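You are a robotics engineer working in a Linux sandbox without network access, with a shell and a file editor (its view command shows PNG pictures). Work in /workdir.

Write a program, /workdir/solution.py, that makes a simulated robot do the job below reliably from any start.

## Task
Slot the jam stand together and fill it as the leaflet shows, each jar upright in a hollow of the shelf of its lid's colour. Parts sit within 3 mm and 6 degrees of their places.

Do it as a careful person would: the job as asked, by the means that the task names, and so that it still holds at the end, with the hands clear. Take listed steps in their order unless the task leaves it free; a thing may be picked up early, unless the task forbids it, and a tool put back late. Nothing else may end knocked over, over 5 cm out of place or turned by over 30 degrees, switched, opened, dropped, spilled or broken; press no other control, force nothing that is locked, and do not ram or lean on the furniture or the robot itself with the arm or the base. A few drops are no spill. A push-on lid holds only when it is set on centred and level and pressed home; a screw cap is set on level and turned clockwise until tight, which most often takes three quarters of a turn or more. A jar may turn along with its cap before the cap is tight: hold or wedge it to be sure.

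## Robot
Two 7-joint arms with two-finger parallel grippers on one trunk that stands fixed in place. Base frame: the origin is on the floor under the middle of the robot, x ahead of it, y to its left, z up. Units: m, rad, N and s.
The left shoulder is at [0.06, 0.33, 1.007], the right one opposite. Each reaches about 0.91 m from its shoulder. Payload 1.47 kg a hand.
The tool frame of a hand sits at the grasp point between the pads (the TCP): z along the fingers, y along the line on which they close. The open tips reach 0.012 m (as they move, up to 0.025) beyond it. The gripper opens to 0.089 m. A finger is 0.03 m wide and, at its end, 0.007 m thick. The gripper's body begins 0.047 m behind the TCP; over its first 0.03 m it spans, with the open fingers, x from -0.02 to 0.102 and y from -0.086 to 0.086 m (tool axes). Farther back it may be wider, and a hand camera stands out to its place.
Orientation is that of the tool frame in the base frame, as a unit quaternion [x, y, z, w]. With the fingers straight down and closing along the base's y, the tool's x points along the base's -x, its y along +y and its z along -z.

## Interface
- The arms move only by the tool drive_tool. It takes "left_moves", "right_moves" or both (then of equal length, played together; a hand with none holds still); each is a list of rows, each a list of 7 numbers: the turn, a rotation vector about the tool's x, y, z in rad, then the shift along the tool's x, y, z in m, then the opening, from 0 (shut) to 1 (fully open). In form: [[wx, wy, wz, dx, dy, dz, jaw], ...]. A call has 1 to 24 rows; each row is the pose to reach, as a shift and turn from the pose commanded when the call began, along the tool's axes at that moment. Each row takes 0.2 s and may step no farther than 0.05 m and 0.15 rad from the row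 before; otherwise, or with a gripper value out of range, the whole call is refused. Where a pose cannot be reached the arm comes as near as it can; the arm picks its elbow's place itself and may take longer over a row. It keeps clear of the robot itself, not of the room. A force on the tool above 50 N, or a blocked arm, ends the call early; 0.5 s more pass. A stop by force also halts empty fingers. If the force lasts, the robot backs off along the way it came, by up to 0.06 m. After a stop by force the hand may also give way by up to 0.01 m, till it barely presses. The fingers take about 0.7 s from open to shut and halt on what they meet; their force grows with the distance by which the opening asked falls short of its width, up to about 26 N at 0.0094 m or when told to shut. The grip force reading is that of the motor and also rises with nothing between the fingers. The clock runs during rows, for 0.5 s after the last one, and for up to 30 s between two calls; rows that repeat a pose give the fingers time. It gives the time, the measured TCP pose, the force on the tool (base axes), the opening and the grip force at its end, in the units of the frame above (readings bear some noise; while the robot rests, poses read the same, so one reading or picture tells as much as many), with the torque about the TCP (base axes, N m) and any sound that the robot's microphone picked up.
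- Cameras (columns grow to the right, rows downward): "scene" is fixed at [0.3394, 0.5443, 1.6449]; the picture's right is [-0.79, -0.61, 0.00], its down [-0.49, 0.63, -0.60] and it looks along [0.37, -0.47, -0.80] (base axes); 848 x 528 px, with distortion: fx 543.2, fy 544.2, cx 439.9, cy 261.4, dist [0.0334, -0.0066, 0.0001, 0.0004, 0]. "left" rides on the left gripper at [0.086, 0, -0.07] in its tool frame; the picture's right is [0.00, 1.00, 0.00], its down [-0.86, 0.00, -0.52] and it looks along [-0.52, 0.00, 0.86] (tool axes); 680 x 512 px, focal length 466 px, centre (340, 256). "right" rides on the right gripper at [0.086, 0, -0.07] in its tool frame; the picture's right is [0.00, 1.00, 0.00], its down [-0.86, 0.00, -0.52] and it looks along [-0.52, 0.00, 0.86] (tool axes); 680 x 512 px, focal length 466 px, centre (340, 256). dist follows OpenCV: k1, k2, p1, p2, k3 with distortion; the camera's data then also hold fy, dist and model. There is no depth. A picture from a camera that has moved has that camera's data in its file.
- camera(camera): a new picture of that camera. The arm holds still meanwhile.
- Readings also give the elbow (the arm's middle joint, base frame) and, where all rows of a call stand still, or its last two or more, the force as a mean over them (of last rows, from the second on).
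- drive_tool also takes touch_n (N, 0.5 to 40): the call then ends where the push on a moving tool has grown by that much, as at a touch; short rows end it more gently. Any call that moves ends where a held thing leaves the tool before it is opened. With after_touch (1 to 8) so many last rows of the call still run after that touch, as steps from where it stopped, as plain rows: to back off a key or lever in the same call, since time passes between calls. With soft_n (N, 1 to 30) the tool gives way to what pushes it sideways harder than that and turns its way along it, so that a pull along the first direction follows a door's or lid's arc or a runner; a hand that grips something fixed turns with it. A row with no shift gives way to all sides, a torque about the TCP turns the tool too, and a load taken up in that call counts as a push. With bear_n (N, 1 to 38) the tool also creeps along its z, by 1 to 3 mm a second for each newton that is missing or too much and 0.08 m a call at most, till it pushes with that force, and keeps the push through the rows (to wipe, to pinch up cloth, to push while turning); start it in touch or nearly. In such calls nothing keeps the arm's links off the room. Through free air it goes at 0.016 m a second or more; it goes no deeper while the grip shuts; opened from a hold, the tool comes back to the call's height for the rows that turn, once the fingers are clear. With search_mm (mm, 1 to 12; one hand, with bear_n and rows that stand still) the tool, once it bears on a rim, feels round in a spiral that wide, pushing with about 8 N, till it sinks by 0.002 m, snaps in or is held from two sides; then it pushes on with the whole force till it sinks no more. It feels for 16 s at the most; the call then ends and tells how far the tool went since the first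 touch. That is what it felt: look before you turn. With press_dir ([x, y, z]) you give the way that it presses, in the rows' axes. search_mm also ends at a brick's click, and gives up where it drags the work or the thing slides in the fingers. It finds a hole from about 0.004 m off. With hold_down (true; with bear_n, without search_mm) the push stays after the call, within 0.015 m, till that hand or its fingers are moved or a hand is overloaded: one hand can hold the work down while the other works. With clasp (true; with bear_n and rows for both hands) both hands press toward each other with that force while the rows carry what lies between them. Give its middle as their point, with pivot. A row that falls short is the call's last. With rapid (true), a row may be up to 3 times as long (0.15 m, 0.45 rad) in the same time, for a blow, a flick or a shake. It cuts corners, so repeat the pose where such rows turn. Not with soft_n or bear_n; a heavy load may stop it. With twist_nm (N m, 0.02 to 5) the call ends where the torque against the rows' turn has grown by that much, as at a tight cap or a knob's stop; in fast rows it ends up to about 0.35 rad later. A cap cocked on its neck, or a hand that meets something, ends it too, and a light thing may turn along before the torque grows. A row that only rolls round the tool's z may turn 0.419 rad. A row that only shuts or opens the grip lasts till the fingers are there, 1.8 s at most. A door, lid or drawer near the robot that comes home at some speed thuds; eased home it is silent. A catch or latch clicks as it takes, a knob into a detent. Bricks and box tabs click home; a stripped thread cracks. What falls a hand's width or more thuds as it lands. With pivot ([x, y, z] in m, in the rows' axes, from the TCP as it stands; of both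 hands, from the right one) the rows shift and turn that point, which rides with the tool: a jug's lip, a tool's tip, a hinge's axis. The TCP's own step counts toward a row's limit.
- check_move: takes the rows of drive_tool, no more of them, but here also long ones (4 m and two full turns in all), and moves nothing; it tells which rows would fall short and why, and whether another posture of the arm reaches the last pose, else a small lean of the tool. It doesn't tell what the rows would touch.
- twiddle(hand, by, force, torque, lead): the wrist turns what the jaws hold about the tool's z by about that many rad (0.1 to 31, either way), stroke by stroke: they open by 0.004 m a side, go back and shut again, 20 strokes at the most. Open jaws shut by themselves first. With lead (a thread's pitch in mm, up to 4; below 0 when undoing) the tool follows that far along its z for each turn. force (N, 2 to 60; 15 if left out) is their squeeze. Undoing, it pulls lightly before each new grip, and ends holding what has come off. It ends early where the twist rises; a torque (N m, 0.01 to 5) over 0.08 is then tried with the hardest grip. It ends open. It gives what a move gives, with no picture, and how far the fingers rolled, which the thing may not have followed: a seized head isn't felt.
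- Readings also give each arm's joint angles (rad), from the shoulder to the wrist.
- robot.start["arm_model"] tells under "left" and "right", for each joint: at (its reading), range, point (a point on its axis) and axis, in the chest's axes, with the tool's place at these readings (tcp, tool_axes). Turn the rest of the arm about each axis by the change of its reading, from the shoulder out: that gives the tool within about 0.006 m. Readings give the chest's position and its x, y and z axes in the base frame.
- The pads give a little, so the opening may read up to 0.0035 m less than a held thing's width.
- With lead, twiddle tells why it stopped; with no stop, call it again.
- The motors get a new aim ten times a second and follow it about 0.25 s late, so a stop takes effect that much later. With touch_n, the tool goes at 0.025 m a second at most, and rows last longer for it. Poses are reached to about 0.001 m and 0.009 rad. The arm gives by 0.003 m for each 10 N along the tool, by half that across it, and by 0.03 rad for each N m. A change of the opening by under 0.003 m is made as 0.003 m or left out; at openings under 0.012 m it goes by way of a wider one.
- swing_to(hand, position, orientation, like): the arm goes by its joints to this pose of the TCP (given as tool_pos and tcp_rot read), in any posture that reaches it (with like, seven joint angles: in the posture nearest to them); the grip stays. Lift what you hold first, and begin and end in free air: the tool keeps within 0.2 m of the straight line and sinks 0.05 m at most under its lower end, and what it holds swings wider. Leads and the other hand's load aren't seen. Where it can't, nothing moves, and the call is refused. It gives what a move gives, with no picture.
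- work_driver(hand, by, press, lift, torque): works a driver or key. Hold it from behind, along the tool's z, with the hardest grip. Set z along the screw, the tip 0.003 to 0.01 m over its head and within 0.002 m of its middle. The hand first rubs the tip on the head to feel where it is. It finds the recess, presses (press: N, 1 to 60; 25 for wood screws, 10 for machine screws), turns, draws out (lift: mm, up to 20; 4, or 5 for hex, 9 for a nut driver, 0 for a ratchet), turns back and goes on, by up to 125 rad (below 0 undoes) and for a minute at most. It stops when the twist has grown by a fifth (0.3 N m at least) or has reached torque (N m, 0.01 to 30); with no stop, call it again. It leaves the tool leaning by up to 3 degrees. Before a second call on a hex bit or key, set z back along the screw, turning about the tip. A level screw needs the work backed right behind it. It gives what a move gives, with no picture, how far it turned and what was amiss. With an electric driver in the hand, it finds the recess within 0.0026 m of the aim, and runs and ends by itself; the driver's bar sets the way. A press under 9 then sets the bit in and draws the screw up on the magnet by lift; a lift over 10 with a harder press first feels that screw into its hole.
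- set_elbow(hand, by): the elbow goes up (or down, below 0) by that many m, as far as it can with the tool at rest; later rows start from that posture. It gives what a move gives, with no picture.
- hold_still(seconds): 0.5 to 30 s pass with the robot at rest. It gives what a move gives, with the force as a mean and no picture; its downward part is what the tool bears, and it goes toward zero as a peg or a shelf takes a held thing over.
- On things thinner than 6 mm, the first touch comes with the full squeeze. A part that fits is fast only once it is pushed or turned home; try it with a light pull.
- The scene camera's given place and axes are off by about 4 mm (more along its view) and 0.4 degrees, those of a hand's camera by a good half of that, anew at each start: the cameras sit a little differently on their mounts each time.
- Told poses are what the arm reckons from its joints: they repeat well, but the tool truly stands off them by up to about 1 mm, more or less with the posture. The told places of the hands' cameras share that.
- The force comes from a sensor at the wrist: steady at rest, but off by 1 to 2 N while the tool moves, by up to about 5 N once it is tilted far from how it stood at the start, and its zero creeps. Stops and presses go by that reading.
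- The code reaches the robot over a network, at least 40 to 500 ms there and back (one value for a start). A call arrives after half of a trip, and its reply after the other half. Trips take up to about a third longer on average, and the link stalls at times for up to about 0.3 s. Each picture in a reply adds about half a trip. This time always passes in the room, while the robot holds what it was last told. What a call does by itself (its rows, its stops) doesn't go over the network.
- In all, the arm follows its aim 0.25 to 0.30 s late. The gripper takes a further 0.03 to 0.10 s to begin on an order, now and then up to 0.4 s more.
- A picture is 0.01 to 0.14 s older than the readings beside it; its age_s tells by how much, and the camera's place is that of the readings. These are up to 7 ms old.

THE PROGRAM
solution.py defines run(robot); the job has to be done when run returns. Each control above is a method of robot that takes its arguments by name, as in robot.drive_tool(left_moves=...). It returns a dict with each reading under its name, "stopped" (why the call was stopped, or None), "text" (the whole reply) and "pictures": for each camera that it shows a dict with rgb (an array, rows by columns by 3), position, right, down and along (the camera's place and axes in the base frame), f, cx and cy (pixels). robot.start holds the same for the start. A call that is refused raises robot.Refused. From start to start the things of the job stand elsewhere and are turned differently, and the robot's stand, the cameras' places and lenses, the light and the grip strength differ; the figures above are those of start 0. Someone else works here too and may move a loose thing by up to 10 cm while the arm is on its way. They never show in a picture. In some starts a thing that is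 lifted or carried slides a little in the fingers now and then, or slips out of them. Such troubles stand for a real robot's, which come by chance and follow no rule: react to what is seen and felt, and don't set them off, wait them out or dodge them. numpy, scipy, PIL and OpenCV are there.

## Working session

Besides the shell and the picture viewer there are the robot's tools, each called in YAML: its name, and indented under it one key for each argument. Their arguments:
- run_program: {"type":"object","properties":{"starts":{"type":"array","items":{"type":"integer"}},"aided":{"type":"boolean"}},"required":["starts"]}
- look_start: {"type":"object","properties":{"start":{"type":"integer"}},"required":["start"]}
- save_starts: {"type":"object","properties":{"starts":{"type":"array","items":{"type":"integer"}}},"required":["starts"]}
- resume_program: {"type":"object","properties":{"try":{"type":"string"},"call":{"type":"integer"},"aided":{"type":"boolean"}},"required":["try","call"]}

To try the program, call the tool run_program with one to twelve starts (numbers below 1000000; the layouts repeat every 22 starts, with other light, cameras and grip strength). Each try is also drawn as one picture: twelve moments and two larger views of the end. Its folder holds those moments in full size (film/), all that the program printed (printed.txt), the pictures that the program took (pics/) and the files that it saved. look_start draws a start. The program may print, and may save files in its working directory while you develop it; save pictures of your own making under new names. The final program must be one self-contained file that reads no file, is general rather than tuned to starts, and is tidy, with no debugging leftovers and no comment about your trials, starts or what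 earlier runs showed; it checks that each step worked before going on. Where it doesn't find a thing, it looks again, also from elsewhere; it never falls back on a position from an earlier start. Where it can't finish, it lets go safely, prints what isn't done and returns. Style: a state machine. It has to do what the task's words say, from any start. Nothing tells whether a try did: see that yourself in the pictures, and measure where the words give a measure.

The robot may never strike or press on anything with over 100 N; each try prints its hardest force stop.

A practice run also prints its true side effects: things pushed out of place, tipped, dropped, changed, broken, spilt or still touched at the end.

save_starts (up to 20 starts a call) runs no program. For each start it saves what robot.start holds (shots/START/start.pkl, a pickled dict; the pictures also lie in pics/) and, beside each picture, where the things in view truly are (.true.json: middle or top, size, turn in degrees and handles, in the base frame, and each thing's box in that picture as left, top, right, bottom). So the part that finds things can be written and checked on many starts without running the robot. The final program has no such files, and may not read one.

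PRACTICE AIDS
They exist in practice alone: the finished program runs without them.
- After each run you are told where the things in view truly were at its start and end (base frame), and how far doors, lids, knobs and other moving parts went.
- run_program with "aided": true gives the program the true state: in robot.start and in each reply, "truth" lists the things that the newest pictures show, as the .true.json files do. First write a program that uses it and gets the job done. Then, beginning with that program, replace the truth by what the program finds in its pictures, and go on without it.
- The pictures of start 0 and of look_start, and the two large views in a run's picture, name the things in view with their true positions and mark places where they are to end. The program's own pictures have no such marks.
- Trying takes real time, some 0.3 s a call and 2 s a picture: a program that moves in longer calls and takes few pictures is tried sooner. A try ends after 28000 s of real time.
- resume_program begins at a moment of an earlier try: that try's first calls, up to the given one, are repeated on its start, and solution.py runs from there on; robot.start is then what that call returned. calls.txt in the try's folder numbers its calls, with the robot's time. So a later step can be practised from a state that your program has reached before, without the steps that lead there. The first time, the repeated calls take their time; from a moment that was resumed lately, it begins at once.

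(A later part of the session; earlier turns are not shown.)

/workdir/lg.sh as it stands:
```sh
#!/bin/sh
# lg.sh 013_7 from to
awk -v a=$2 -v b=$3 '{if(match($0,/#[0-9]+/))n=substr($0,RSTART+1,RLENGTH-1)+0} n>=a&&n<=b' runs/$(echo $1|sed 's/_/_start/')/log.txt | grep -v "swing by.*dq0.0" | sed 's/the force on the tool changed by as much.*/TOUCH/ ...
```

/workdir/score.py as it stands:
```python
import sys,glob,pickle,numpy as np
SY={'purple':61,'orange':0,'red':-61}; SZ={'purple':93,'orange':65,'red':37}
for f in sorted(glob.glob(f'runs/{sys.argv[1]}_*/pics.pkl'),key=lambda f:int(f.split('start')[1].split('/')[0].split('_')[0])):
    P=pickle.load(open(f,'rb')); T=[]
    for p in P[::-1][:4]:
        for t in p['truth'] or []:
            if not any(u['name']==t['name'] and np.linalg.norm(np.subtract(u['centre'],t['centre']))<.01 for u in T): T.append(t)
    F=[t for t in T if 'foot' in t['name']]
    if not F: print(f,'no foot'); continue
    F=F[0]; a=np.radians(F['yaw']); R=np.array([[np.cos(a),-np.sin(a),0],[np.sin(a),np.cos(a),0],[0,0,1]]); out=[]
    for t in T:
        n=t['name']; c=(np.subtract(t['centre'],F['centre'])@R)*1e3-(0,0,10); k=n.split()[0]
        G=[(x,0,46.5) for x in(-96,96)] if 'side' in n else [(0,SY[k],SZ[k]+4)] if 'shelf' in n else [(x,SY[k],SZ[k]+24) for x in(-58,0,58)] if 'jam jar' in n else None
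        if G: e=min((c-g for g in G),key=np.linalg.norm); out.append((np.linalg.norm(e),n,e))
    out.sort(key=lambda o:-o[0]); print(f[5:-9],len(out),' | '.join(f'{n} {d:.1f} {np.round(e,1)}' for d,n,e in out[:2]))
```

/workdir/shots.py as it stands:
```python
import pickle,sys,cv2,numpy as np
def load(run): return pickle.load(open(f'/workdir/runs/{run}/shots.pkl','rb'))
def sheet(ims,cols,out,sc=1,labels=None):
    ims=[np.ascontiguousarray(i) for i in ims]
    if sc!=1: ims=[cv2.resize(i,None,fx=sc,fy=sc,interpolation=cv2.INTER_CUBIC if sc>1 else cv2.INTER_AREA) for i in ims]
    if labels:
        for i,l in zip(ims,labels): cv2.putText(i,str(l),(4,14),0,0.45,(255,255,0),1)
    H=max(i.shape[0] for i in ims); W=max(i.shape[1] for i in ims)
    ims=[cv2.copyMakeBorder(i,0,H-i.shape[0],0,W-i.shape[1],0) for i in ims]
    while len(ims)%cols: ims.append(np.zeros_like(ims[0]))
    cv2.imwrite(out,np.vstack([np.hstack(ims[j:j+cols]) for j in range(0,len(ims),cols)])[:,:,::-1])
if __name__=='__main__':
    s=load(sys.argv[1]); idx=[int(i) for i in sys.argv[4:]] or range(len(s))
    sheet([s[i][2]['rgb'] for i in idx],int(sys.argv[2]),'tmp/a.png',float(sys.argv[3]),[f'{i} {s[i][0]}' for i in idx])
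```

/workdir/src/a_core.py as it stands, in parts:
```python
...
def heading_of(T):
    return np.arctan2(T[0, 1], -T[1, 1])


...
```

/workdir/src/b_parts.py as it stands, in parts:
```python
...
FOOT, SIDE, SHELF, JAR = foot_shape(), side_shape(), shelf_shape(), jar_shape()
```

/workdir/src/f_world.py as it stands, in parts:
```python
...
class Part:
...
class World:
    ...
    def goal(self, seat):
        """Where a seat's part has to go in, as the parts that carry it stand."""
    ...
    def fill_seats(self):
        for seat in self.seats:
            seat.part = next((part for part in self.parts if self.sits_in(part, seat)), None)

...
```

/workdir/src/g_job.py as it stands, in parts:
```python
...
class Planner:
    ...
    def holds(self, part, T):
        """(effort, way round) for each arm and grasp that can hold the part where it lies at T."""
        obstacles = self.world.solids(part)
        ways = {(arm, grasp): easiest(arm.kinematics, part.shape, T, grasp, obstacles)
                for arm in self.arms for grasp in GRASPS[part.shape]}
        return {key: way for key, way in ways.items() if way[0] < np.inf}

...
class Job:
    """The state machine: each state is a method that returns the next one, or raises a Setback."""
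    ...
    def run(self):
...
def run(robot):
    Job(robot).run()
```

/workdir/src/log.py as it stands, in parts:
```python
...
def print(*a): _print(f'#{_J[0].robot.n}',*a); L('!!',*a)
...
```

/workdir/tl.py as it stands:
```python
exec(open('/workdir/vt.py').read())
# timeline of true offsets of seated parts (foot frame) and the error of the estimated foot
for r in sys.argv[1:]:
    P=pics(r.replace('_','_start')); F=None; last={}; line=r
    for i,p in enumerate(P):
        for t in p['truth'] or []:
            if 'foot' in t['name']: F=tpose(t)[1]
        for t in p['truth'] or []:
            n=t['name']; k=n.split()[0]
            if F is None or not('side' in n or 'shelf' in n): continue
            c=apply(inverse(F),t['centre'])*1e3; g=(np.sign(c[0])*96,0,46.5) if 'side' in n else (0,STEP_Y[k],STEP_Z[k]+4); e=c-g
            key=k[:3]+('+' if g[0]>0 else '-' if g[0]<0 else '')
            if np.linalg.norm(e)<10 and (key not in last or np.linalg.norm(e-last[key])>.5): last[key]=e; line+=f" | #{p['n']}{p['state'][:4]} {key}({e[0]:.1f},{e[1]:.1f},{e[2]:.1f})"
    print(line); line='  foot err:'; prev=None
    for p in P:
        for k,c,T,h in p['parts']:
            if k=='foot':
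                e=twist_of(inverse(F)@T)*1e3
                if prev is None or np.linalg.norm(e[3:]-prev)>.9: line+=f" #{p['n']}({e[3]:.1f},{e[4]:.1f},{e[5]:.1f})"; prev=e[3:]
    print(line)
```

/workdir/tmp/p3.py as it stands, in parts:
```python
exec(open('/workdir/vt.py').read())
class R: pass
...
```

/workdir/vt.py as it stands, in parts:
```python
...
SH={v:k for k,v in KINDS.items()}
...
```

run_program:
  starts: [7,1,2,3,5,8,9,11]
  aided: true

```text
start 7: the program ran to its end; ended at 815 s after 458 calls; force stops 0; side effects: none; picture: runs/014_start7/film.png
truly, at the start (base frame, m): slate foot middle [0.609, 0.018, 0.76], turned -78.0 degrees; stepped side middle [0.563, 0.256, 0.815], turned -88.0 degrees; stepped side middle [0.565, 0.211, 0.815], turned -88.0 degrees; red jar shelf middle [0.556, 0.423, 0.768], turned 2.0 degrees; red jam jar middle [0.572, -0.167, 0.776], turned -77.0 degrees; red jam jar middle [0.652, -0.267, 0.776], turned -117.0 degrees; red jam jar middle [0.691, -0.198, 0.776], turned -157.0 degrees; orange jar shelf middle [0.553, 0.511, 0.768], turned 2.0 degrees; orange jam jar middle [0.586, -0.223, 0.776], turned -37.0 degrees; orange jam jar middle [0.625, -0.155, 0.776], turned -77.0 degrees; orange jam jar middle [0.704, -0.255, 0.776], turned -117.0 degrees; purple jar shelf middle [0.56, 0.336, 0.768], turned 2.0 degrees; purple jam jar middle [0.599, -0.28, 0.776], turned 3.0 degrees; purple jam jar middle [0.638, -0.211, 0.776], turned -37.0 degrees; purple jam jar middle [0.678, -0.142, 0.776], turned -77.0 degrees; copper hopper middle [0.301, -0.792, 0.773], turned 148.0 degrees
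truly, at the end (base frame, m): slate foot middle [0.609, 0.018, 0.76], turned -78.0 degrees; stepped side middle [0.59, 0.112, 0.816], turned -79.0 degrees; stepped side middle [0.629, -0.076, 0.817], turned -78.0 degrees; red jar shelf middle [0.55, 0.006, 0.811], turned 102.0 degrees; red jam jar middle [0.561, -0.051, 0.831], turned 70.0 degrees; red jam jar middle [0.55, 0.005, 0.831], turned 135.0 degrees; red jam jar middle [0.538, 0.063, 0.831], turned -160.0 degrees; orange jar shelf middle [0.609, 0.018, 0.839], turned 102.0 degrees; orange jam jar middle [0.597, 0.074, 0.859], turned 5.0 degrees; orange jam jar middle [0.61, 0.018, 0.859], turned -124.0 degrees; orange jam jar middle [0.621, -0.039, 0.859], turned -101.0 degrees; purple jar shelf middle [0.669, 0.03, 0.867], turned -79.0 degrees; purple jam jar middle [0.658, 0.087, 0.887], turned 0.0 degrees; purple jam jar middle [0.681, -0.026, 0.887], turned 64.0 degrees; purple jam jar middle [0.669, 0.031, 0.887], turned -170.0 degrees; copper hopper middle [0.301, -0.792, 0.773], turned 148.0 degrees
#188 press [('1.5', 'purple shelf', [np.int64(-1), np.int64(0), np.int64(0)])]
#457 The stand is built and filled.
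#458 t 814.5 MB 494

start 1: the program ran to its end; ended at 416 s after 190 calls; force stops 0; side effects: none; picture: runs/014_start1/film.png
truly, at the start (base frame, m): slate foot middle [0.494, -0.031, 0.76], turned -173.0 degrees; stepped side middle [0.42, 0.192, 0.815], turned -79.0 degrees; stepped side middle [0.428, 0.148, 0.815], turned -79.0 degrees; red jar shelf middle [0.389, 0.358, 0.768], turned 11.0 degrees; red jam jar middle [0.461, -0.227, 0.776], turned -72.0 degrees; red jam jar middle [0.549, -0.321, 0.776], turned -112.0 degrees; red jam jar middle [0.582, -0.249, 0.776], turned -152.0 degrees; orange jar shelf middle [0.373, 0.444, 0.768], turned 11.0 degrees; orange jam jar middle [0.479, -0.282, 0.776], turned -32.0 degrees; orange jam jar middle [0.512, -0.21, 0.776], turned -72.0 degrees; orange jam jar middle [0.6, -0.304, 0.776], turned -112.0 degrees; purple jar shelf middle [0.405, 0.271, 0.768], turned 11.0 degrees; purple jam jar middle [0.497, -0.338, 0.776], turned 8.0 degrees; purple jam jar middle [0.53, -0.266, 0.776], turned -32.0 degrees; purple jam jar middle [0.563, -0.193, 0.776], turned -72.0 degrees; rimmed jar board middle [0.53, -0.266, 0.756], turned -72.0 degrees
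truly, at the end (base frame, m): slate foot middle [0.494, -0.031, 0.76], turned -173.0 degrees; stepped side middle [0.399, -0.042, 0.817], turned -174.0 degrees; stepped side middle [0.59, -0.02, 0.817], turned -174.0 degrees; red jar shelf middle [0.389, 0.358, 0.768], turned 11.0 degrees; red jam jar middle [0.461, -0.227, 0.776], turned -72.0 degrees; red jam jar middle [0.549, -0.321, 0.776], turned -112.0 degrees; red jam jar middle [0.582, -0.249, 0.776], turned -152.0 degrees; orange jar shelf middle [0.494, -0.031, 0.841], turned 6.0 degrees; orange jam jar middle [0.479, -0.282, 0.776], turned -32.0 degrees; orange jam jar middle [0.512, -0.21, 0.776], turned -72.0 degrees; orange jam jar middle [0.6, -0.304, 0.776], turned -112.0 degrees; purple jar shelf middle [0.501, -0.091, 0.867], turned -174.0 degrees; purple jam jar middle [0.497, -0.338, 0.776], turned 8.0 degrees; purple jam jar middle [0.53, -0.266, 0.776], turned -32.0 degrees; purple jam jar middle [0.563, -0.193, 0.776], turned -72.0 degrees
#189 Not done: still to be put in: red shelf, purple jar, purple jar, purple jar, orange jar, orange jar, orange jar, red jar, red jar, red jar
#190 t 415.5 MB 495

start 2: the program ran to its end; ended at 798 s after 454 calls; force stops 0; side effects: none; picture: runs/014_start2/film.png
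truly, at the start (base frame, m): slate foot middle [0.404, -0.063, 0.76], turned -81.0 degrees; stepped side middle [0.342, 0.152, 0.815], turned -92.0 degrees; stepped side middle [0.34, 0.107, 0.815], turned -92.0 degrees; red jar shelf middle [0.347, 0.32, 0.768], turned -2.0 degrees; red jam jar middle [0.287, -0.256, 0.776], turned -89.0 degrees; red jam jar middle [0.343, -0.371, 0.776], turned -129.0 degrees; red jam jar middle [0.396, -0.312, 0.776], turned -169.0 degrees; orange jar shelf middle [0.349, 0.408, 0.768], turned -2.0 degrees; orange jam jar middle [0.288, -0.314, 0.776], turned -49.0 degrees; orange jam jar middle [0.341, -0.255, 0.776], turned -89.0 degrees; orange jam jar middle [0.397, -0.37, 0.776], turned -129.0 degrees; purple jar shelf middle [0.344, 0.232, 0.768], turned -2.0 degrees; purple jam jar middle [0.289, -0.372, 0.776], turned -9.0 degrees; purple jam jar middle [0.342, -0.313, 0.776], turned -49.0 degrees; purple jam jar middle [0.395, -0.254, 0.776], turned -89.0 degrees; leaflet middle [0.649, 0.005, 0.883], turned -89.0 degrees
truly, at the end (base frame, m): slate foot middle [0.404, -0.063, 0.76], turned -81.0 degrees; stepped side middle [0.418, -0.158, 0.816], turned -81.0 degrees; stepped side middle [0.39, 0.032, 0.816], turned -81.0 degrees; red jar shelf middle [0.344, -0.072, 0.811], turned -81.0 degrees; red jam jar middle [0.345, -0.073, 0.831], turned -50.0 degrees; red jam jar middle [0.336, -0.015, 0.831], turned 90.0 degrees; red jam jar middle [0.353, -0.13, 0.831], turned -100.0 degrees; orange jar shelf middle [0.404, -0.063, 0.839], turned -82.0 degrees; orange jam jar middle [0.396, -0.006, 0.859], turned 34.0 degrees; orange jam jar middle [0.405, -0.063, 0.859], turned 130.0 degrees; orange jam jar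 middle [0.413, -0.121, 0.859], turned 43.0 degrees; purple jar shelf middle [0.465, -0.053, 0.867], turned -82.0 degrees; purple jam jar middle [0.473, -0.111, 0.887], turned -30.0 degrees; purple jam jar middle [0.465, -0.054, 0.887], turned -85.0 degrees; purple jam jar middle [0.457, 0.004, 0.887], turned -96.0 degrees
#453 The stand is built and filled.
#454 t 798.1 MB 490

start 3: the program ran to its end; ended at 842 s after 494 calls; force stops 0; side effects: none; picture: runs/014_start3/film.png
truly, at the start (base frame, m): slate foot middle [0.621, -0.042, 0.76], turned -82.0 degrees; stepped side middle [0.562, 0.169, 0.815], turned -82.0 degrees; stepped side middle [0.568, 0.125, 0.815], turned -82.0 degrees; red jar shelf middle [0.539, 0.336, 0.768], turned 8.0 degrees; red jam jar middle [0.606, -0.229, 0.776], turned -90.0 degrees; red jam jar middle [0.661, -0.344, 0.776], turned -130.0 degrees; red jam jar middle [0.715, -0.286, 0.776], turned -170.0 degrees; orange jar shelf middle [0.527, 0.423, 0.768], turned 8.0 degrees; orange jam jar middle [0.607, -0.287, 0.776], turned -50.0 degrees; orange jam jar middle [0.66, -0.228, 0.776], turned -90.0 degrees; orange jam jar middle [0.721, -0.351, 0.776], turned 76.0 degrees; purple jar shelf middle [0.551, 0.249, 0.768], turned 8.0 degrees; purple jam jar middle [0.607, -0.345, 0.776], turned -10.0 degrees; purple jam jar middle [0.661, -0.286, 0.776], turned -50.0 degrees; purple jam jar middle [0.714, -0.228, 0.776], turned -90.0 degrees; ribbed parts board middle [0.546, 0.286, 0.759], turned -82.0 degrees
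truly, at the end (base frame, m): slate foot middle [0.621, -0.042, 0.76], turned -82.0 degrees; stepped side middle [0.635, -0.137, 0.816], turned -82.0 degrees; stepped side middle [0.607, 0.052, 0.817], turned -81.0 degrees; red jar shelf middle [0.561, -0.051, 0.812], turned -82.0 degrees; red jam jar middle [0.569, -0.109, 0.831], turned -66.0 degrees; orange jar shelf middle [0.621, -0.042, 0.839], turned 99.0 degrees; orange jam jar middle [0.63, -0.1, 0.859], turned -161.0 degrees; orange jam jar middle [0.621, -0.042, 0.859], turned -96.0 degrees; orange jam jar middle [0.611, 0.015, 0.859], turned 85.0 degrees; purple jar shelf middle [0.681, -0.034, 0.867], turned -82.0 degrees; purple jam jar middle [0.681, -0.033, 0.887], turned 29.0 degrees; purple jam jar middle [0.69, -0.09, 0.887], turned 48.0 degrees; purple jam jar middle [0.674, 0.024, 0.887], turned -37.0 degrees
#170 press [('1.7', 'orange shelf', [np.float64(-0.0), np.float64(-0.0), np.float64(-1.0)])]
#228 press [('1.9', 'purple shelf', [np.int64(-1), np.int64(0), np.int64(0)])]
#244 press [('1.5', 'purple shelf', [np.int64(-1), np.int64(0), np.int64(0)])]
#493 The stand is built and filled.
#494 t 841.9 MB 493

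start 5: the program ran to its end; ended at 889 s after 516 calls; force stops 0; side effects: none; picture: runs/014_start5/film.png
truly, at the start (base frame, m): slate foot middle [0.656, -0.126, 0.76], turned 166.0 degrees; stepped side middle [0.709, 0.089, 0.815], turned -94.0 degrees; stepped side middle [0.706, 0.044, 0.815], turned -94.0 degrees; red jar shelf middle [0.72, 0.257, 0.768], turned -4.0 degrees; red jam jar middle [0.596, -0.315, 0.776], turned -92.0 degrees; red jam jar middle [0.647, -0.433, 0.776], turned -132.0 degrees; red jam jar middle [0.702, -0.376, 0.776], turned -172.0 degrees; orange jar shelf middle [0.726, 0.344, 0.768], turned -4.0 degrees; orange jam jar middle [0.594, -0.373, 0.776], turned -52.0 degrees; orange jam jar middle [0.65, -0.317, 0.776], turned -92.0 degrees; orange jam jar middle [0.701, -0.434, 0.776], turned -132.0 degrees; purple jar shelf middle [0.714, 0.169, 0.768], turned -4.0 degrees; purple jam jar middle [0.593, -0.431, 0.776], turned -12.0 degrees; purple jam jar middle [0.648, -0.375, 0.776], turned -52.0 degrees; purple jam jar middle [0.704, -0.318, 0.776], turned -92.0 degrees; copper hopper middle [0.14, -0.848, 0.773], turned 133.0 degrees
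truly, at the end (base frame, m): slate foot middle [0.656, -0.126, 0.76], turned 166.0 degrees; stepped side middle [0.563, -0.103, 0.816], turned 166.0 degrees; stepped side middle [0.75, -0.15, 0.816], turned 166.0 degrees; red jar shelf middle [0.671, -0.067, 0.811], turned -14.0 degrees; red jam jar middle [0.671, -0.066, 0.831], turned -61.0 degrees; red jam jar middle [0.615, -0.052, 0.831], turned -71.0 degrees; red jam jar middle [0.727, -0.081, 0.831], turned -96.0 degrees; orange jar shelf middle [0.657, -0.126, 0.839], turned 166.0 degrees; orange jam jar middle [0.657, -0.126, 0.859], turned -66.0 degrees; orange jam jar middle [0.713, -0.141, 0.859], turned -30.0 degrees; orange jam jar middle [0.6, -0.112, 0.859], turned -55.0 degrees; purple jar shelf middle [0.642, -0.185, 0.867], turned -14.0 degrees; purple jam jar middle [0.699, -0.199, 0.887], turned -26.0 degrees; purple jam jar middle [0.586, -0.172, 0.887], turned 115.0 degrees; purple jam jar middle [0.642, -0.186, 0.887], turned -46.0 degrees
#40 APPROACH: the side is not where it was
#158 press [('1.6', 'purple shelf', [np.int64(-1), np.int64(0), np.int64(0)])]
#261 press [('2.3', 'purple shelf', [np.int64(-1), np.int64(0), np.int64(0)]), ('1.6', 'orange shelf', [np.int64(1), np.int64(0), np.int64(0)])]
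#515 The stand is built and filled.
#516 t 889.2 MB 494

start 8: the program ran to its end; ended at 2175 s after 531 calls; force stops 0; side effects: none; picture: runs/014_start8/film.png
truly, at the start (base frame, m): slate foot middle [0.647, -0.046, 0.76], turned 18.0 degrees; stepped side middle [0.614, 0.173, 0.815], turned -86.0 degrees; stepped side middle [0.617, 0.128, 0.815], turned -86.0 degrees; red jar shelf middle [0.602, 0.341, 0.768], turned 4.0 degrees; red jam jar middle [0.594, -0.24, 0.776], turned -82.0 degrees; red jam jar middle [0.664, -0.347, 0.776], turned -122.0 degrees; red jam jar middle [0.709, -0.282, 0.776], turned -162.0 degrees; orange jar shelf middle [0.596, 0.429, 0.768], turned 4.0 degrees; orange jam jar middle [0.602, -0.297, 0.776], turned -42.0 degrees; orange jam jar middle [0.647, -0.232, 0.776], turned -82.0 degrees; orange jam jar middle [0.717, -0.339, 0.776], turned -122.0 degrees; purple jar shelf middle [0.608, 0.253, 0.768], turned 4.0 degrees; purple jam jar middle [0.61, -0.355, 0.776], turned -2.0 degrees; purple jam jar middle [0.655, -0.29, 0.776], turned -42.0 degrees; purple jam jar middle [0.701, -0.225, 0.776], turned -82.0 degrees; ribbed parts board middle [0.606, 0.291, 0.759], turned -86.0 degrees
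truly, at the end (base frame, m): slate foot middle [0.647, -0.046, 0.76], turned 18.0 degrees; stepped side middle [0.744, -0.016, 0.817], turned 18.0 degrees; stepped side middle [0.736, -0.017, 0.829], turned 18.0 degrees; red jar shelf middle [0.602, 0.341, 0.768], turned 4.0 degrees; red jam jar middle [0.594, -0.24, 0.776], turned -82.0 degrees; red jam jar middle [0.664, -0.347, 0.776], turned -122.0 degrees; red jam jar middle [0.709, -0.282, 0.776], turned -162.0 degrees; orange jar shelf middle [0.596, 0.429, 0.768], turned 4.0 degrees; orange jam jar middle [0.602, -0.297, 0.776], turned -42.0 degrees; orange jam jar middle [0.647, -0.232, 0.776], turned -82.0 degrees; orange jam jar middle [0.717, -0.339, 0.776], turned -122.0 degrees; purple jar shelf middle [0.608, 0.253, 0.768], turned 4.0 degrees; purple jam jar middle [0.61, -0.355, 0.776], turned -2.0 degrees; purple jam jar middle [0.655, -0.29, 0.776], turned -42.0 degrees; purple jam jar middle [0.701, -0.225, 0.776], turned -82.0 degrees
#59 CHECK: the stand is not where it was
#194 SEAT: the part left the fingers
#293 APPROACH: the side is not where it was
#366 SEEK: the arm fell short
#374 APPROACH: the side is not where it was
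#447 SEEK: the arm fell short
#454 APPROACH: the side is not where it was
#530 Not done: still to be put in: side, side, purple shelf, orange shelf, red shelf, purple jar, purple jar, purple jar, orange jar, orange jar, orange jar, red jar, red jar, red jar
#531 t 2174.8 MB 494

start 9: the program ran to its end; ended at 733 s after 324 calls; force stops 0; side effects: none; picture: runs/014_start9/film.png
truly, at the start (base frame, m): slate foot middle [0.726, -0.036, 0.76], turned -95.0 degrees; stepped side middle [0.725, 0.186, 0.815], turned -86.0 degrees; stepped side middle [0.728, 0.141, 0.815], turned -86.0 degrees; red jar shelf middle [0.713, 0.353, 0.768], turned 4.0 degrees; red jam jar middle [0.613, -0.231, 0.776], turned -83.0 degrees; red jam jar middle [0.681, -0.339, 0.776], turned -123.0 degrees; red jam jar middle [0.728, -0.275, 0.776], turned -163.0 degrees; orange jar shelf middle [0.707, 0.441, 0.768], turned 4.0 degrees; orange jam jar middle [0.621, -0.289, 0.776], turned -43.0 degrees; orange jam jar middle [0.667, -0.224, 0.776], turned -83.0 degrees; orange jam jar middle [0.735, -0.333, 0.776], turned -123.0 degrees; purple jar shelf middle [0.719, 0.266, 0.768], turned 4.0 degrees; purple jam jar middle [0.628, -0.346, 0.776], turned -3.0 degrees; purple jam jar middle [0.674, -0.282, 0.776], turned -43.0 degrees; purple jam jar middle [0.721, -0.218, 0.776], turned -83.0 degrees; rimmed jar board middle [0.674, -0.282, 0.756], turned -83.0 degrees
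truly, at the end (base frame, m): slate foot middle [0.727, -0.038, 0.76], turned -94.0 degrees; stepped side middle [0.72, -0.129, 0.817], turned -94.0 degrees; stepped side middle [0.734, 0.062, 0.817], turned -94.0 degrees; red jar shelf middle [0.666, -0.029, 0.816], turned -94.0 degrees; red jam jar middle [0.613, -0.231, 0.776], turned -83.0 degrees; red jam jar middle [0.681, -0.339, 0.776], turned -123.0 degrees; red jam jar middle [0.728, -0.275, 0.776], turned -163.0 degrees; orange jar shelf middle [0.727, -0.032, 0.839], turned -94.0 degrees; orange jam jar middle [0.621, -0.289, 0.776], turned -43.0 degrees; orange jam jar middle [0.667, -0.224, 0.776], turned -83.0 degrees; orange jam jar middle [0.735, -0.333, 0.776], turned -123.0 degrees; purple jar shelf middle [0.788, -0.034, 0.867], turned 86.0 degrees; purple jam jar middle [0.628, -0.346, 0.776], turned -3.0 degrees; purple jam jar middle [0.674, -0.282, 0.776], turned -43.0 degrees; purple jam jar middle [0.721, -0.218, 0.776], turned -83.0 degrees
#185 SEAT: the part left the fingers
#207 press [('7.9', 'purple shelf', [np.int64(-1), np.int64(0), np.int64(0)]), ('5.9', 'orange shelf', [np.int64(-1), np.int64(0), np.int64(0)])]
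#223 press [('5.4', 'purple shelf', [np.int64(-1), np.int64(0), np.int64(0)]), ('6.1', 'orange shelf', [np.int64(-1), np.int64(0), np.int64(0)])]
#239 press [('5.4', 'purple shelf', [np.int64(-1), np.int64(0), np.int64(0)]), ('6.2', 'orange shelf', [np.int64(-1), np.int64(0), np.int64(0)])]
#255 press [('8.6', 'purple shelf', [np.float64(-0.0), np.float64(-0.0), np.float64(-1.0)]), ('1.9', 'purple shelf', [np.float64(-0.0), np.float64(-0.0), np.float64(-1.0)]), ('5.1', 'purple shelf', [np.int64(-1), np.int64(0), np.int64(0)]), ('6.4', 'orange shelf', [np.int64(-1), np.int64(0), np.int64(0)])]
#271 press [('4.9', 'purple shelf', [np.int64(-1), np.int64(0), np.int64(0)]), ('6.3', 'orange shelf', [np.int64(-1), np.int64(0), np.int64(0)])]
#287 press [('5.0', 'purple shelf', [np.int64(-1), np.int64(0), np.int64(0)])]
#303 press [('4.9', 'purple shelf', [np.int64(-1), np.int64(0), np.int64(0)])]
#323 Not done: still to be put in: red shelf, purple jar, purple jar, purple jar, orange jar, orange jar, orange jar, red jar, red jar, red jar
#323 Not done: more than 3 mm off: purple shelf, orange shelf
#324 t 732.7 MB 496

start 11: the program ran to its end; ended at 599 s after 289 calls; force stops 0; side effects: none; picture: runs/014_start11/film.png
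truly, at the start (base frame, m): slate foot middle [0.565, -0.257, 0.76], turned 155.0 degrees; stepped side middle [0.658, -0.04, 0.815], turned -94.0 degrees; stepped side middle [0.655, -0.085, 0.815], turned -94.0 degrees; red jar shelf middle [0.67, 0.128, 0.768], turned -4.0 degrees; red jam jar middle [0.473, -0.424, 0.776], turned -102.0 degrees; red jam jar middle [0.502, -0.549, 0.776], turned -142.0 degrees; red jam jar middle [0.566, -0.503, 0.776], turned 178.0 degrees; orange jar shelf middle [0.677, 0.215, 0.768], turned -4.0 degrees; orange jam jar middle [0.461, -0.481, 0.776], turned -62.0 degrees; orange jam jar middle [0.525, -0.435, 0.776], turned -102.0 degrees; orange jam jar middle [0.555, -0.56, 0.776], turned -142.0 degrees; purple jar shelf middle [0.664, 0.04, 0.768], turned -4.0 degrees; purple jam jar middle [0.449, -0.538, 0.776], turned -22.0 degrees; purple jam jar middle [0.514, -0.492, 0.776], turned -62.0 degrees; purple jam jar middle [0.578, -0.446, 0.776], turned -102.0 degrees; rimmed jar board middle [0.514, -0.492, 0.756], turned -102.0 degrees
truly, at the end (base frame, m): slate foot middle [0.565, -0.257, 0.76], turned 156.0 degrees; stepped side middle [0.652, -0.297, 0.817], turned 155.0 degrees; stepped side middle [0.477, -0.217, 0.817], turned 156.0 degrees; red jar shelf middle [0.593, -0.198, 0.821], turned 153.0 degrees; red jam jar middle [0.473, -0.424, 0.776], turned -102.0 degrees; red jam jar middle [0.502, -0.549, 0.776], turned -142.0 degrees; red jam jar middle [0.566, -0.503, 0.776], turned 178.0 degrees; orange jar shelf middle [0.565, -0.257, 0.839], turned 155.0 degrees; orange jam jar middle [0.461, -0.481, 0.776], turned -62.0 degrees; orange jam jar middle [0.525, -0.435, 0.776], turned -102.0 degrees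; orange jam jar middle [0.555, -0.56, 0.776], turned -142.0 degrees; purple jar shelf middle [0.539, -0.313, 0.867], turned -24.0 degrees; purple jam jar middle [0.449, -0.538, 0.776], turned -22.0 degrees; purple jam jar middle [0.514, -0.492, 0.776], turned -62.0 degrees; purple jam jar middle [0.578, -0.446, 0.776], turned -102.0 degrees; rimmed jar board middle [0.514, -0.492, 0.756], turned -102.0 degrees
#186 press [('1.8', 'purple shelf', [np.int64(-1), np.int64(0), np.int64(0)])]
#227 SEAT: the part left the fingers
#249 GRASP: the part left the fingers
#266 press [('5.5', 'purple shelf', [np.int64(-1), np.int64(0), np.int64(0)]), ('3.9', 'orange shelf', [np.int64(1), np.int64(0), np.int64(0)])]
#288 Not done: still to be put in: red shelf, purple jar, purple jar, purple jar, orange jar, orange jar, orange jar, red jar, red jar, red jar
#289 t 598.8 MB 494
```

```bash
cd /workdir; python3 score.py 014; python3 tl.py 014_1 014_9 014_11
```

```text
014_start1 14 red jam jar 360.3 [-19.2 355.5 -55. ] | red jar shelf 345.3 [  56.8 -337.9  -43. ]
014_start2 14 purple jam jar 1.8 [0.1 1.8 0. ] | red jam jar 1.3 [-0.   1.3 -0. ]
014_start3 14 orange jam jar 2.0 [ 0.2 -2.  -0. ] | red jam jar 1.9 [ 1.4 -0.8  1. ]
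014_start5 14 purple jam jar 1.5 [-1.4 -0.6  0. ] | purple jam jar 1.3 [-1.2  0.6  0. ]
014_start7 14 purple jam jar 1.5 [0.7 1.3 0. ] | red jam jar 1.2 [-0.8  0.9 -0. ]
014_start8 14 orange jar shelf 483.0 [ 98.3 467.5 -71. ] | red jar shelf 451.6 [ 76.8 443.  -43. ]
014_start9 14 purple jam jar 311.5 [ 256.2 -138.3 -111. ] | red jam jar 254.1 [245.5  36.1 -55. ]
014_start11 14 red jam jar 357.6 [ -3.2 353.4 -55. ] | orange jam jar 298.2 [-56.1 280.9 -83. ]
014_1 | #61chec ste+(-0.5,-1.7,-0.5) | #87chec ste-(-0.7,-0.2,-0.5) | #116chec ste+(-0.5,-1.7,0.5) | #116chec ste-(-0.7,-0.2,0.5) | #116chec pur(-0.6,-0.5,-0.0) | #173chec ste+(-0.4,-0.7,0.5) | #173chec ste-(-0.6,0.8,0.5) | #173chec ora(0.0,0.0,2.0) | #173chec pur(0.4,-0.6,-0.0)
  foot err: #13(-3.2,-1.6,-2.3) #23(-0.1,-1.5,0.0) #40(1.5,0.0,0.0) #53(-0.0,-1.8,-0.0) #107(-0.1,-0.7,0.1) #130(-0.3,-1.6,-0.1) #164(0.9,-0.3,0.1) #190(-0.3,-1.4,-0.5)
014_9 | #58chec ste+(0.2,1.4,0.5) | #82chec ste-(0.8,-1.3,0.5) | #110chec ste+(1.2,1.5,0.5) | #110chec ste-(0.7,-0.3,0.5) | #110chec pur(0.7,0.3,-0.0) | #153chec ste+(1.3,0.5,0.5) | #153chec ora(1.0,0.1,-0.0) | #193seek ste+(3.3,-1.1,0.5) | #193seek ste-(3.7,0.6,0.5) | #193seek ora(5.0,0.3,1.0) | #193seek pur(7.8,-0.3,-0.0) | #217insp ste+(-0.7,-0.4,0.5) | #217insp ste-(-0.3,0.3,0.5) | #217insp red(-1.7,-1.3,7.0) | #217insp ora(-1.0,-0.1,-0.0) | #217insp pur(-1.3,0.1,-0.0) | #233insp ste+(-1.7,-0.4,0.5) | #233insp ste-(-1.3,0.2,0.5) | #233insp red(-1.7,-0.3,5.0) | #233insp ora(-2.0,-0.1,-0.0) | #233insp pur(-2.3,-0.0,-0.0) | #249insp red(-1.7,-0.3,2.0) | #249insp pur(-3.2,-1.1,6.0) | #265insp ste+(-2.7,-0.5,0.5) | #265insp ste-(-3.2,0.1,0.5) | #265insp red(-2.7,-0.3,2.0) | #265insp ora(-4.0,-0.3,-0.0) | #265insp pur(-5.3,-0.2,-0.0) | #313insp ste+(-4.7,-0.6,0.5) | #313insp ste-(-4.2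,0.0,0.5) | #313insp red(-4.7,-0.5,5.0) | #313insp ora(-6.0,-0.4,-0.0) | #313insp pur(-8.2,-0.4,-0.0)
  foot err: #13(-5.9,-3.4,6.3) #23(-0.8,0.2,0.0) #36(-1.3,-1.3,0.0) #61(-2.3,-1.4,-0.1) #116(-2.0,-0.9,0.7) #129(-1.1,0.6,1.3) #143(-1.6,-1.0,0.8) #172(-0.5,0.4,1.0) #193(-1.2,-0.9,0.7) #201(6.1,1.0,1.7) #210(0.1,1.0,0.6) #226(-6.7,0.9,0.4) #233(-5.8,0.9,0.1) #242(-7.7,1.0,0.2) #274(-9.9,1.2,0.2) #324(-12.2,1.2,0.3)
014_11 | #59chec ste+(0.2,1.8,1.5) | #88chec ste-(0.2,-0.5,0.5) | #114chec ste-(0.3,1.2,0.5) | #114chec ste+(-0.7,-0.2,0.5) | #114chec pur(0.1,0.3,-0.0) | #177chec ste-(-0.7,0.7,0.5) | #177chec ora(-0.9,-0.4,1.0) | #177chec pur(-0.9,-0.1,-0.0) | #197insp ste-(0.3,1.2,0.5) | #197insp ste+(0.7,-0.7,0.5) | #197insp ora(0.0,0.0,1.0) | #197insp pur(1.0,0.7,-0.0) | #226seat ora(0.9,0.4,1.0) | #232seek ste-(-0.7,0.7,0.5) | #232seek ste+(0.3,0.2,0.5) | #232seek ora(0.0,0.0,1.0) | #232seek pur(0.1,0.3,-0.0) | #254seek ste-(-2.9,0.8,0.5) | #254seek ste+(-2.0,0.3,0.5) | #254seek ora(-3.6,0.6,1.0) | #254seek pur(-4.4,0.5,-0.0) | #278insp ste-(0.3,1.2,0.5) | #278insp ste+(0.7,-0.7,0.5) | #278insp ora(0.0,0.0,-0.0) | #278insp pur(1.0,0.7,-0.0)
  foot err: #13(0.8,-1.8,1.2) #23(0.6,0.5,0.0) #37(-0.4,-0.1,0.0) #50(0.4,-0.8,-0.1) #79(0.9,0.5,1.3) #92(0.4,0.6,0.1) #180(-0.5,0.1,0.0) #190(0.4,0.4,0.3)
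```

```bash
cd /workdir && grep -h "==\|  off" runs/014_start1/log.txt | cut -c1-200; ./lg.sh 014_1 150 190
```

```text
  == side right cost 0.7 lean 30 at[-0.0 26.8 75.3] w9 from[419.1 192.0 768.5] to[397.1 -41.9 770.0] 
  off si[-0.4 0.1 -0.4]
  == side right cost 0.5 lean 15 at[-0.0 3.7 48.9] w9 from[427.2 147.8 768.2] to[589.2 -17.7 770.0] 
  off si[-0.0 0.3 -0.7]
  == purple shelf left cost 0.4 lean 0 at[0.0 0.0 12.6] w58 from[404.4 271.0 773.0] to[501.3 -90.2 872.7] 
  off sh[-1.0 0.4 -1.1]
  off si[-1.7 0.2 -1.8] si[-0.4 0.5 -1.5] sh[-0.9 0.3 -1.1]
  == orange shelf left cost 0.8 lean 0 at[0.0 -21.0 19.5] w16 from[371.8 445.7 773.5] to[494.1 -29.2 843.9] 
  off sh[-0.5 0.4 0.8]
  off si[-0.5 0.1 -1.8] si[0.5 0.2 -1.3] sh[-0.2 -0.0 -0.8] sh[-0.0 0.3 0.8]
  #150 pic 37 left
     fit shelf n186 s0.97 d[0.0 -1.0 0.1 -0.6 1.8 0.1]
  #151 t356 l n9  at[368.6 464.5 814.8] err[-0.2 -0.1 -0.2] F[0.2 -0.1 -0.1] w28.4  [-0.4 -0.2 -0.0 2.7 -0.0 0.6 -0.2]
  #152 pic 38 left
     fit shelf n162 s0.95 d[-0.1 -0.6 -0.2 -0.1 0.0 -0.2]
GRASP #152 t356
  #153 t358 l n2 T3 at[368.6 464.4 791.9] err[-0.4 -0.2 2.3] F[-0.1 0.2 0.1] w28.4  TOUCH
  #154 t359 l n1  at[368.5 464.5 792.8] err[-0.5 -0.1 -0.1] F[0.4 0.1 0.2] w28.4  
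  #155 t360 l n2  at[368.4 464.5 792.7] err[-0.6 -0.1 -0.2] F[0.7 -0.6 0.4] w15.6  
  #156 pic 39 left
     fit shelf n115 s0.92 d[-0.1 -0.4 2.7 0.5 -0.3 0.1]
  #157 t362 l n1  at[368.8 464.6 813.0] err[-0.2 -0.0 0.1] F[0.5 0.1 -0.8] w15.6  
CARRY #157 t362
  #159 t372 l n41  at[491.3 -8.3 922.7] err[-0.4 0.3 -0.4] F[0.0 0.6 -0.9] w15.6  [0.2 0.3 0.5 1.8 -0.2 1.1 0.9]
  #161 pic 40 left
     fit shelf n114 s0.95 d[-3.7 -2.6 -1.0 0.5 -0.1 -0.3]
     fit stand n232 s0.89 d[1.3 -0.8 -4.8 0.7 1.5 0.1]
     fit side n0 s0.00 d[0.0 0.0 0.0 0.0 0.0 0.0]
     fit side n34 s0.75 d[0.1 -0.0 -0.2 -0.1 -0.2 -0.0]
  #162 t375 l n6  at[491.8 -10.3 890.3] err[-0.0 -0.2 -0.2] F[0.3 0.0 -0.8] w15.6  
SEAT #162 t375
  #163 t376 l n1 T4 at[491.4 -10.4 881.7] home[-0.4 -0.3 18.2] F[0.3 0.4 -0.5] w15.6  
  #164 pic 41 left
     fit shelf n113 s0.92 d[-6.2 0.7 1.1 -0.6 -0.1 0.1]
  #165 t377 l n1  at[491.2 -10.4 880.2] home[-0.0 -0.2 16.9] F[0.3 0.4 -0.4] w15.6  
  #166 t378 l n1 T3 at[491.2 -10.3 875.6] home[-0.0 -0.1 12.3] F[-0.1 0.2 -1.0] w15.6  TOUCH
  #167 t380 l n1 T8 at[491.2 -10.4 865.0] home[-0.0 -0.2 1.7] F[0.2 0.8 0.5] w15.6  TOUCH
RELEASE #167 t380
  #168 t381 l n2  at[491.3 -10.3 864.9] home[0.1 -0.1 1.6] F[0.6 0.3 0.0] w28.1  
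  #169 t382 l n1  at[491.3 -9.9 885.2] home[0.1 0.3 21.9] F[0.5 0.3 -0.2] w28.1  
  #170 t384 l n4  at[491.4 -10.2 974.6] home[0.2 -0.0 111.3] F[0.4 0.4 -0.5] w28.1  
CHECK #170 t384
  #171 t386 l n5  at[491.5 -10.4 974.8] err[0.3 -0.4 -0.2] F[0.5 0.4 -0.2] w28.1  
  #173 pic 42 left
     fit stand n418 s0.91 d[1.8 0.2 -1.5 0.1 0.1 0.1]
     fit shelf n192 s0.94 d[9.3 -6.1 0.1 0.3 0.4 1.9]
  off sh[-0.5 0.4 0.8]
INSPECT #173 t386
  #174 t388 l n5  at[490.7 -10.0 1099.9] err[-0.5 0.0 -0.1] F[0.4 -0.2 -0.4] w28.1  
  #175 t390 l swing by[-162.1 590.8 49.6] dq1.0 off0.0 
  #176 t392 l n5  at[329.9 579.8 1149.9] err[-0.1 -0.2 -0.1] F[0.1 0.3 0.1] w28.1  
  #177 t394 r swing by[125.0 402.4 -50.0] dq1.0 off0.2 
  #178 t396 r n8  at[455.2 -178.3 1039.2] err[-0.5 -0.1 -0.0] F[-0.3 -0.2 -0.4] w88.7  
  #179 pic 43 right
  #180 t400 r n15  at[371.0 -49.2 1033.0] err[0.2 -0.2 -0.2] F[-0.7 -0.3 -0.4] w88.7  [0.0 -0.9 0.9 2.8 0.8 0.2 -0.4]
  #181 pic 44 right
  #182 t401 r n3  at[370.6 -48.8 1100.2] err[-0.2 0.2 0.2] F[-0.7 -0.2 -0.7] w88.7  
  #183 t404 r swing by[56.8 123.5 -0.6] dq1.3 off0.1 
  #184 t406 r n7  at[427.2 75.0 1056.5] err[0.3 0.2 -0.2] F[-0.7 -0.4 -0.5] w88.7  
  #185 pic 45 right
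     fit stand n2703 s0.85 d[1.5 0.9 3.1 -0.9 -1.1 -0.6]
     fit foot n430 s0.78 d[-0.1 -0.1 3.1 -0.5 -0.1 -0.1]
     fit jar n163 s0.88 d[-0.2 5.0 0.0 0.4 -0.7 -1.3]
     fit jar n126 s0.89 d[-1.5 -2.6 0.0 1.1 -1.5 -1.4]
     fit jar n195 s0.67 d[2.9 2.9 -0.0 0.8 -1.2 -1.5]
     fit jar n256 s0.82 d[1.7 -1.2 -0.0 0.1 -0.7 0.7]
     fit jar n194 s0.75 d[0.5 1.6 -0.0 0.6 -0.8 -1.4]
     fit jar n159 s0.81 d[3.4 0.9 -0.0 0.8 -1.4 -1.6]
     fit shelf n862 s0.89 d[6.1 -1.5 -0.6 0.1 -0.1 0.2]
     fit shelf n766 s0.89 d[20.4 -0.2 1.6 0.0 -0.1 0.0]
     fit side n273 s0.86 d[-1.4 -0.6 -8.1 -0.1 0.3 0.4]
     fit side n379 s0.87 d[-1.4 11.0 2.3 -0.7 -0.3 -0.5]
     fit foot n435 s0.75 d[-0.5 -0.0 0.2 0.0 -0.0 0.2]
     fit jar n162 s0.90 d[0.6 -0.2 0.0 0.1 0.0 0.3]
     fit jar n131 s0.83 d[1.9 0.2 -0.0 -0.4 0.7 0.1]
     fit jar n195 s0.76 d[0.3 0.5 -0.0 0.1 -0.1 0.0]
     fit jar n258 s0.92 d[-0.0 0.3 -0.0 0.4 0.2 -1.4]
     fit jar n194 s0.81 d[-0.3 -1.0 0.0 0.0 0.1 0.4]
     fit jar n157 s0.79 d[1.0 -1.2 0.0 -0.2 0.5 0.3]
     fit shelf n856 s0.91 d[-5.2 -0.3 0.2 -0.0 -0.0 -0.0]
     fit shelf n782 s0.96 d[6.5 0.4 -1.0 0.0 0.1 0.1]
     fit side n273 s0.86 d[1.3 0.4 0.5 -0.1 0.1 -0.2]
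     fit side n375 s0.88 d[1.1 1.9 1.2 -0.1 -0.0 -0.1]
  off si[-0.5 0.1 -1.8] si[0.5 0.2 -1.3] sh[-0.2 -0.0 -0.8] sh[-0.0 0.3 0.8]
PLAN #185 t406
FINISH #185 t406
  #186 t410 r n2  at[427.2 74.9 1056.5] err[0.3 0.1 -0.2] F[-0.6 -0.3 -0.5] w88.7  
  #187 t411 r n2  at[426.6 75.0 1099.8] err[-0.3 0.2 -0.2] F[-0.5 -0.2 -0.5] w88.7  
  #188 t414 r swing by[-97.0 -654.9 50.1] dq1.6 off0.0 
  #189 t416 r n5  at[330.3 -579.8 1149.9] err[0.3 0.2 -0.1] F[-0.3 0.1 -0.5] w88.7  
!! Not done: still to be put in: red shelf, purple jar, purple jar, purple jar, orange jar, orange jar, orange jar, red jar, red jar, red jar
  #190 pic 46 scene
!! t 415.5 MB 495
```

```bash
cd /workdir && cat tmp/p3.py; cat > pl.py <<'E'
exec(open('/workdir/vt.py').read())
class FR:
    class Refused(Exception): pass
    def __init__(s,n): s.start=pickle.load(open(f'/workdir/shots/{n%22}/start.pkl','rb'))
def job_at(run,k=-1):
    S=pickle.load(open(f"/workdir/runs/{run.replace('_','_start')}/plans.pkl",'rb')); S=S[k] if k<0 else [s for s in S if s['n']==k][-1]
    j=Job(FR(int(run.split('_')[1])))
    j.world.parts,j.world.berths=([Part(SH[k],c,np.array(T)) for k,c,T in S[key]] for key in('parts','berths')); j.world.fill_seats()
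    return j
def gname(g): return f"w{g.width*1e3:.0f} lean{np.degrees(np.arccos(-g.tool[2,2])):.0f} h{np.degrees(heading_of(g.tool)):.0f} at{np.round(g.tool[:3,3]*1e3)} c{g.cost:.1f}"
E
cat > tmp/y1.py <<'E'
exec(open('/workdir/pl.py').read())
j=job_at('014_1'); W=j.world
part=[p for p in W.parts if p.shape is SHELF and p.colour=='red'][0]; seat=W.seats[4]
print(part.pose)
for T in part.pose,W.goal(seat):
    print('--')
    for (a,g),(e,P) in j.planner.holds(part,T).items():
        if g.in_hollow or T is not part.pose: print(a.hand,gname(g),round(e,2))
E
python3 tmp/y1.py
```

```text
exec(open('/workdir/vt.py').read())
class R: pass
def desc(t):
    g=t.grasp; lean=np.degrees(np.arccos(-g.tool[2,2])); return f"{'' if t.seat else 'RELAY>'}{t.arm.hand[0].upper()}{lean:.0f}w{g.width*1e3:.0f}@{g.tool[1 if t.part.shape is SIDE else 0,3]*1e3:.0f}:{t.cost:.1f} "
def job_of(n):
    r=R(); r.start=pickle.load(open(f'/workdir/shots/{n}/start.pkl','rb')); J=Job(r); W=J.world
    W.parts=[Part(p.shape,p.name.split()[0] if p.shape in(SHELF,JAR) else None,p.pose) for p in parts_of(n)]
    W.berths=[copy.copy(p) for p in W.parts]; return J,W
if __name__=='__main__':
  for n in ([int(a) for a in sys.argv[1:]] or range(22)):
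    J,W=job_of(n); line=f'{n} '; t0=time.time(); worst=None
    for k in range(20):
        if all(s.part for s in W.seats): break
        t=J.planner.next_transfer()
        if not t: line+=f'NONE({len(W.stand())-1},{sum(W.missing().values())})'; break
        if t.part.shape is not JAR: line+=desc(t)
        elif not worst or t.cost>worst.cost: worst=t
        t.part.pose=t.end; W.fill_seats()
    print(line,'|',worst and desc(worst),f'{time.time()-t0:.0f}s',flush=True)
[[ 0.25 -0.18 -0.95  0.39]
 [-0.97 -0.04 -0.25 -0.36]
 [ 0.    0.98 -0.19  0.8 ]
 [ 0.    0.    0.    1.  ]]
--
--
left w16 lean0 h0 at[-58. -21.  19.] c1.7 0.2
left w16 lean0 h0 at[  0. -21.  19.] c0.4 0.2
left w16 lean0 h0 at[ 58. -21.  19.] c1.7 0.19
left w10 lean20 h0 at[-58. -24.  23.] c3.2 0.22
left w10 lean20 h0 at[ -0. -24.  23.] c1.8 0.22
left w10 lean20 h0 at[ 58. -24.  23.] c3.2 0.22
left w79 lean20 h90 at[ 0.  3. 15.] c0.4 0.2
left w10 lean30 h0 at[-60. -24.  24.] c3.4 0.23
left w10 lean30 h0 at[ -2. -24.  24.] c2.0 0.22
left w10 lean30 h0 at[ 56. -24.  24.] c3.4 0.22
left w79 lean30 h90 at[ 0.  2. 16.] c0.3 0.23
left w10 lean45 h0 at[ -7. -24.  23.] c2.3 0.22
left w10 lean45 h0 at[ 51. -24.  23.] c3.6 0.22
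left w79 lean45 h90 at[-0. -1. 17.] c0.4 0.28
left w16 lean0 h180 at[-58. -21.  19.] c1.7 0.19
left w16 lean0 h180 at[  0. -21.  19.] c0.4 0.19
left w16 lean0 h180 at[ 58. -21.  19.] c1.7 0.19
left w10 lean20 h180 at[-58. -24.  23.] c3.2 0.2
left w10 lean20 h180 at[  0. -24.  23.] c1.8 0.2
left w10 lean20 h180 at[ 58. -24.  23.] c3.2 0.24
left w79 lean20 h-90 at[-0. -3. 15.] c0.4 0.2
left w10 lean30 h180 at[-56. -24.  24.] c3.4 0.22
left w10 lean30 h180 at[  2. -24.  24.] c2.0 0.24
left w10 lean30 h180 at[ 60. -24.  24.] c3.4 0.28
left w79 lean30 h-90 at[-0. -2. 16.] c0.3 0.23
left w10 lean45 h180 at[-51. -24.  23.] c3.6 0.32
left w10 lean45 h180 at[  7. -24.  23.] c2.3 0.34
left w10 lean45 h180 at[ 65. -24.  23.] c3.6 0.4
left w79 lean45 h-90 at[ 0.  1. 17.] c0.4 0.28
right w16 lean0 h0 at[-58. -21.  19.] c1.7 0.21
right w16 lean0 h0 at[  0. -21.  19.] c0.4 0.21
right w16 lean0 h0 at[ 58. -21.  19.] c1.7 0.2
right w10 lean20 h0 at[-58. -24.  23.] c3.2 0.59
right w10 lean20 h0 at[ -0. -24.  23.] c1.8 0.22
right w10 lean20 h0 at[ 58. -24.  23.] c3.2 0.22
right w79 lean20 h90 at[ 0.  3. 15.] c0.4 0.19
right w10 lean30 h0 at[ -2. -24.  24.] c2.0 0.32
right w10 lean30 h0 at[ 56. -24.  24.] c3.4 0.22
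right w79 lean30 h90 at[ 0.  2. 16.] c0.3 0.2
right w10 lean45 h0 at[ 51. -24.  23.] c3.6 0.34
right w79 lean45 h90 at[-0. -1. 17.] c0.4 0.21
right w16 lean0 h180 at[-58. -21.  19.] c1.7 0.19
right w16 lean0 h180 at[  0. -21.  19.] c0.4 0.19
right w16 lean0 h180 at[ 58. -21.  19.] c1.7 0.19
right w10 lean20 h180 at[-58. -24.  23.] c3.2 0.19
right w10 lean20 h180 at[  0. -24.  23.] c1.8 0.19
right w10 lean20 h180 at[ 58. -24.  23.] c3.2 0.2
right w79 lean20 h-90 at[-0. -3. 15.] c0.4 0.19
right w10 lean30 h180 at[-56. -24.  24.] c3.4 0.21
right w10 lean30 h180 at[  2. -24.  24.] c2.0 0.22
right w10 lean30 h180 at[ 60. -24.  24.] c3.4 0.23
right w79 lean30 h-90 at[-0. -2. 16.] c0.3 0.2
right w10 lean45 h180 at[-51. -24.  23.] c3.6 0.3
right w10 lean45 h180 at[  7. -24.  23.] c2.3 0.31
right w10 lean45 h180 at[ 65. -24.  23.] c3.6 0.31
right w79 lean45 h-90 at[ 0.  1. 17.] c0.4 0.21
```

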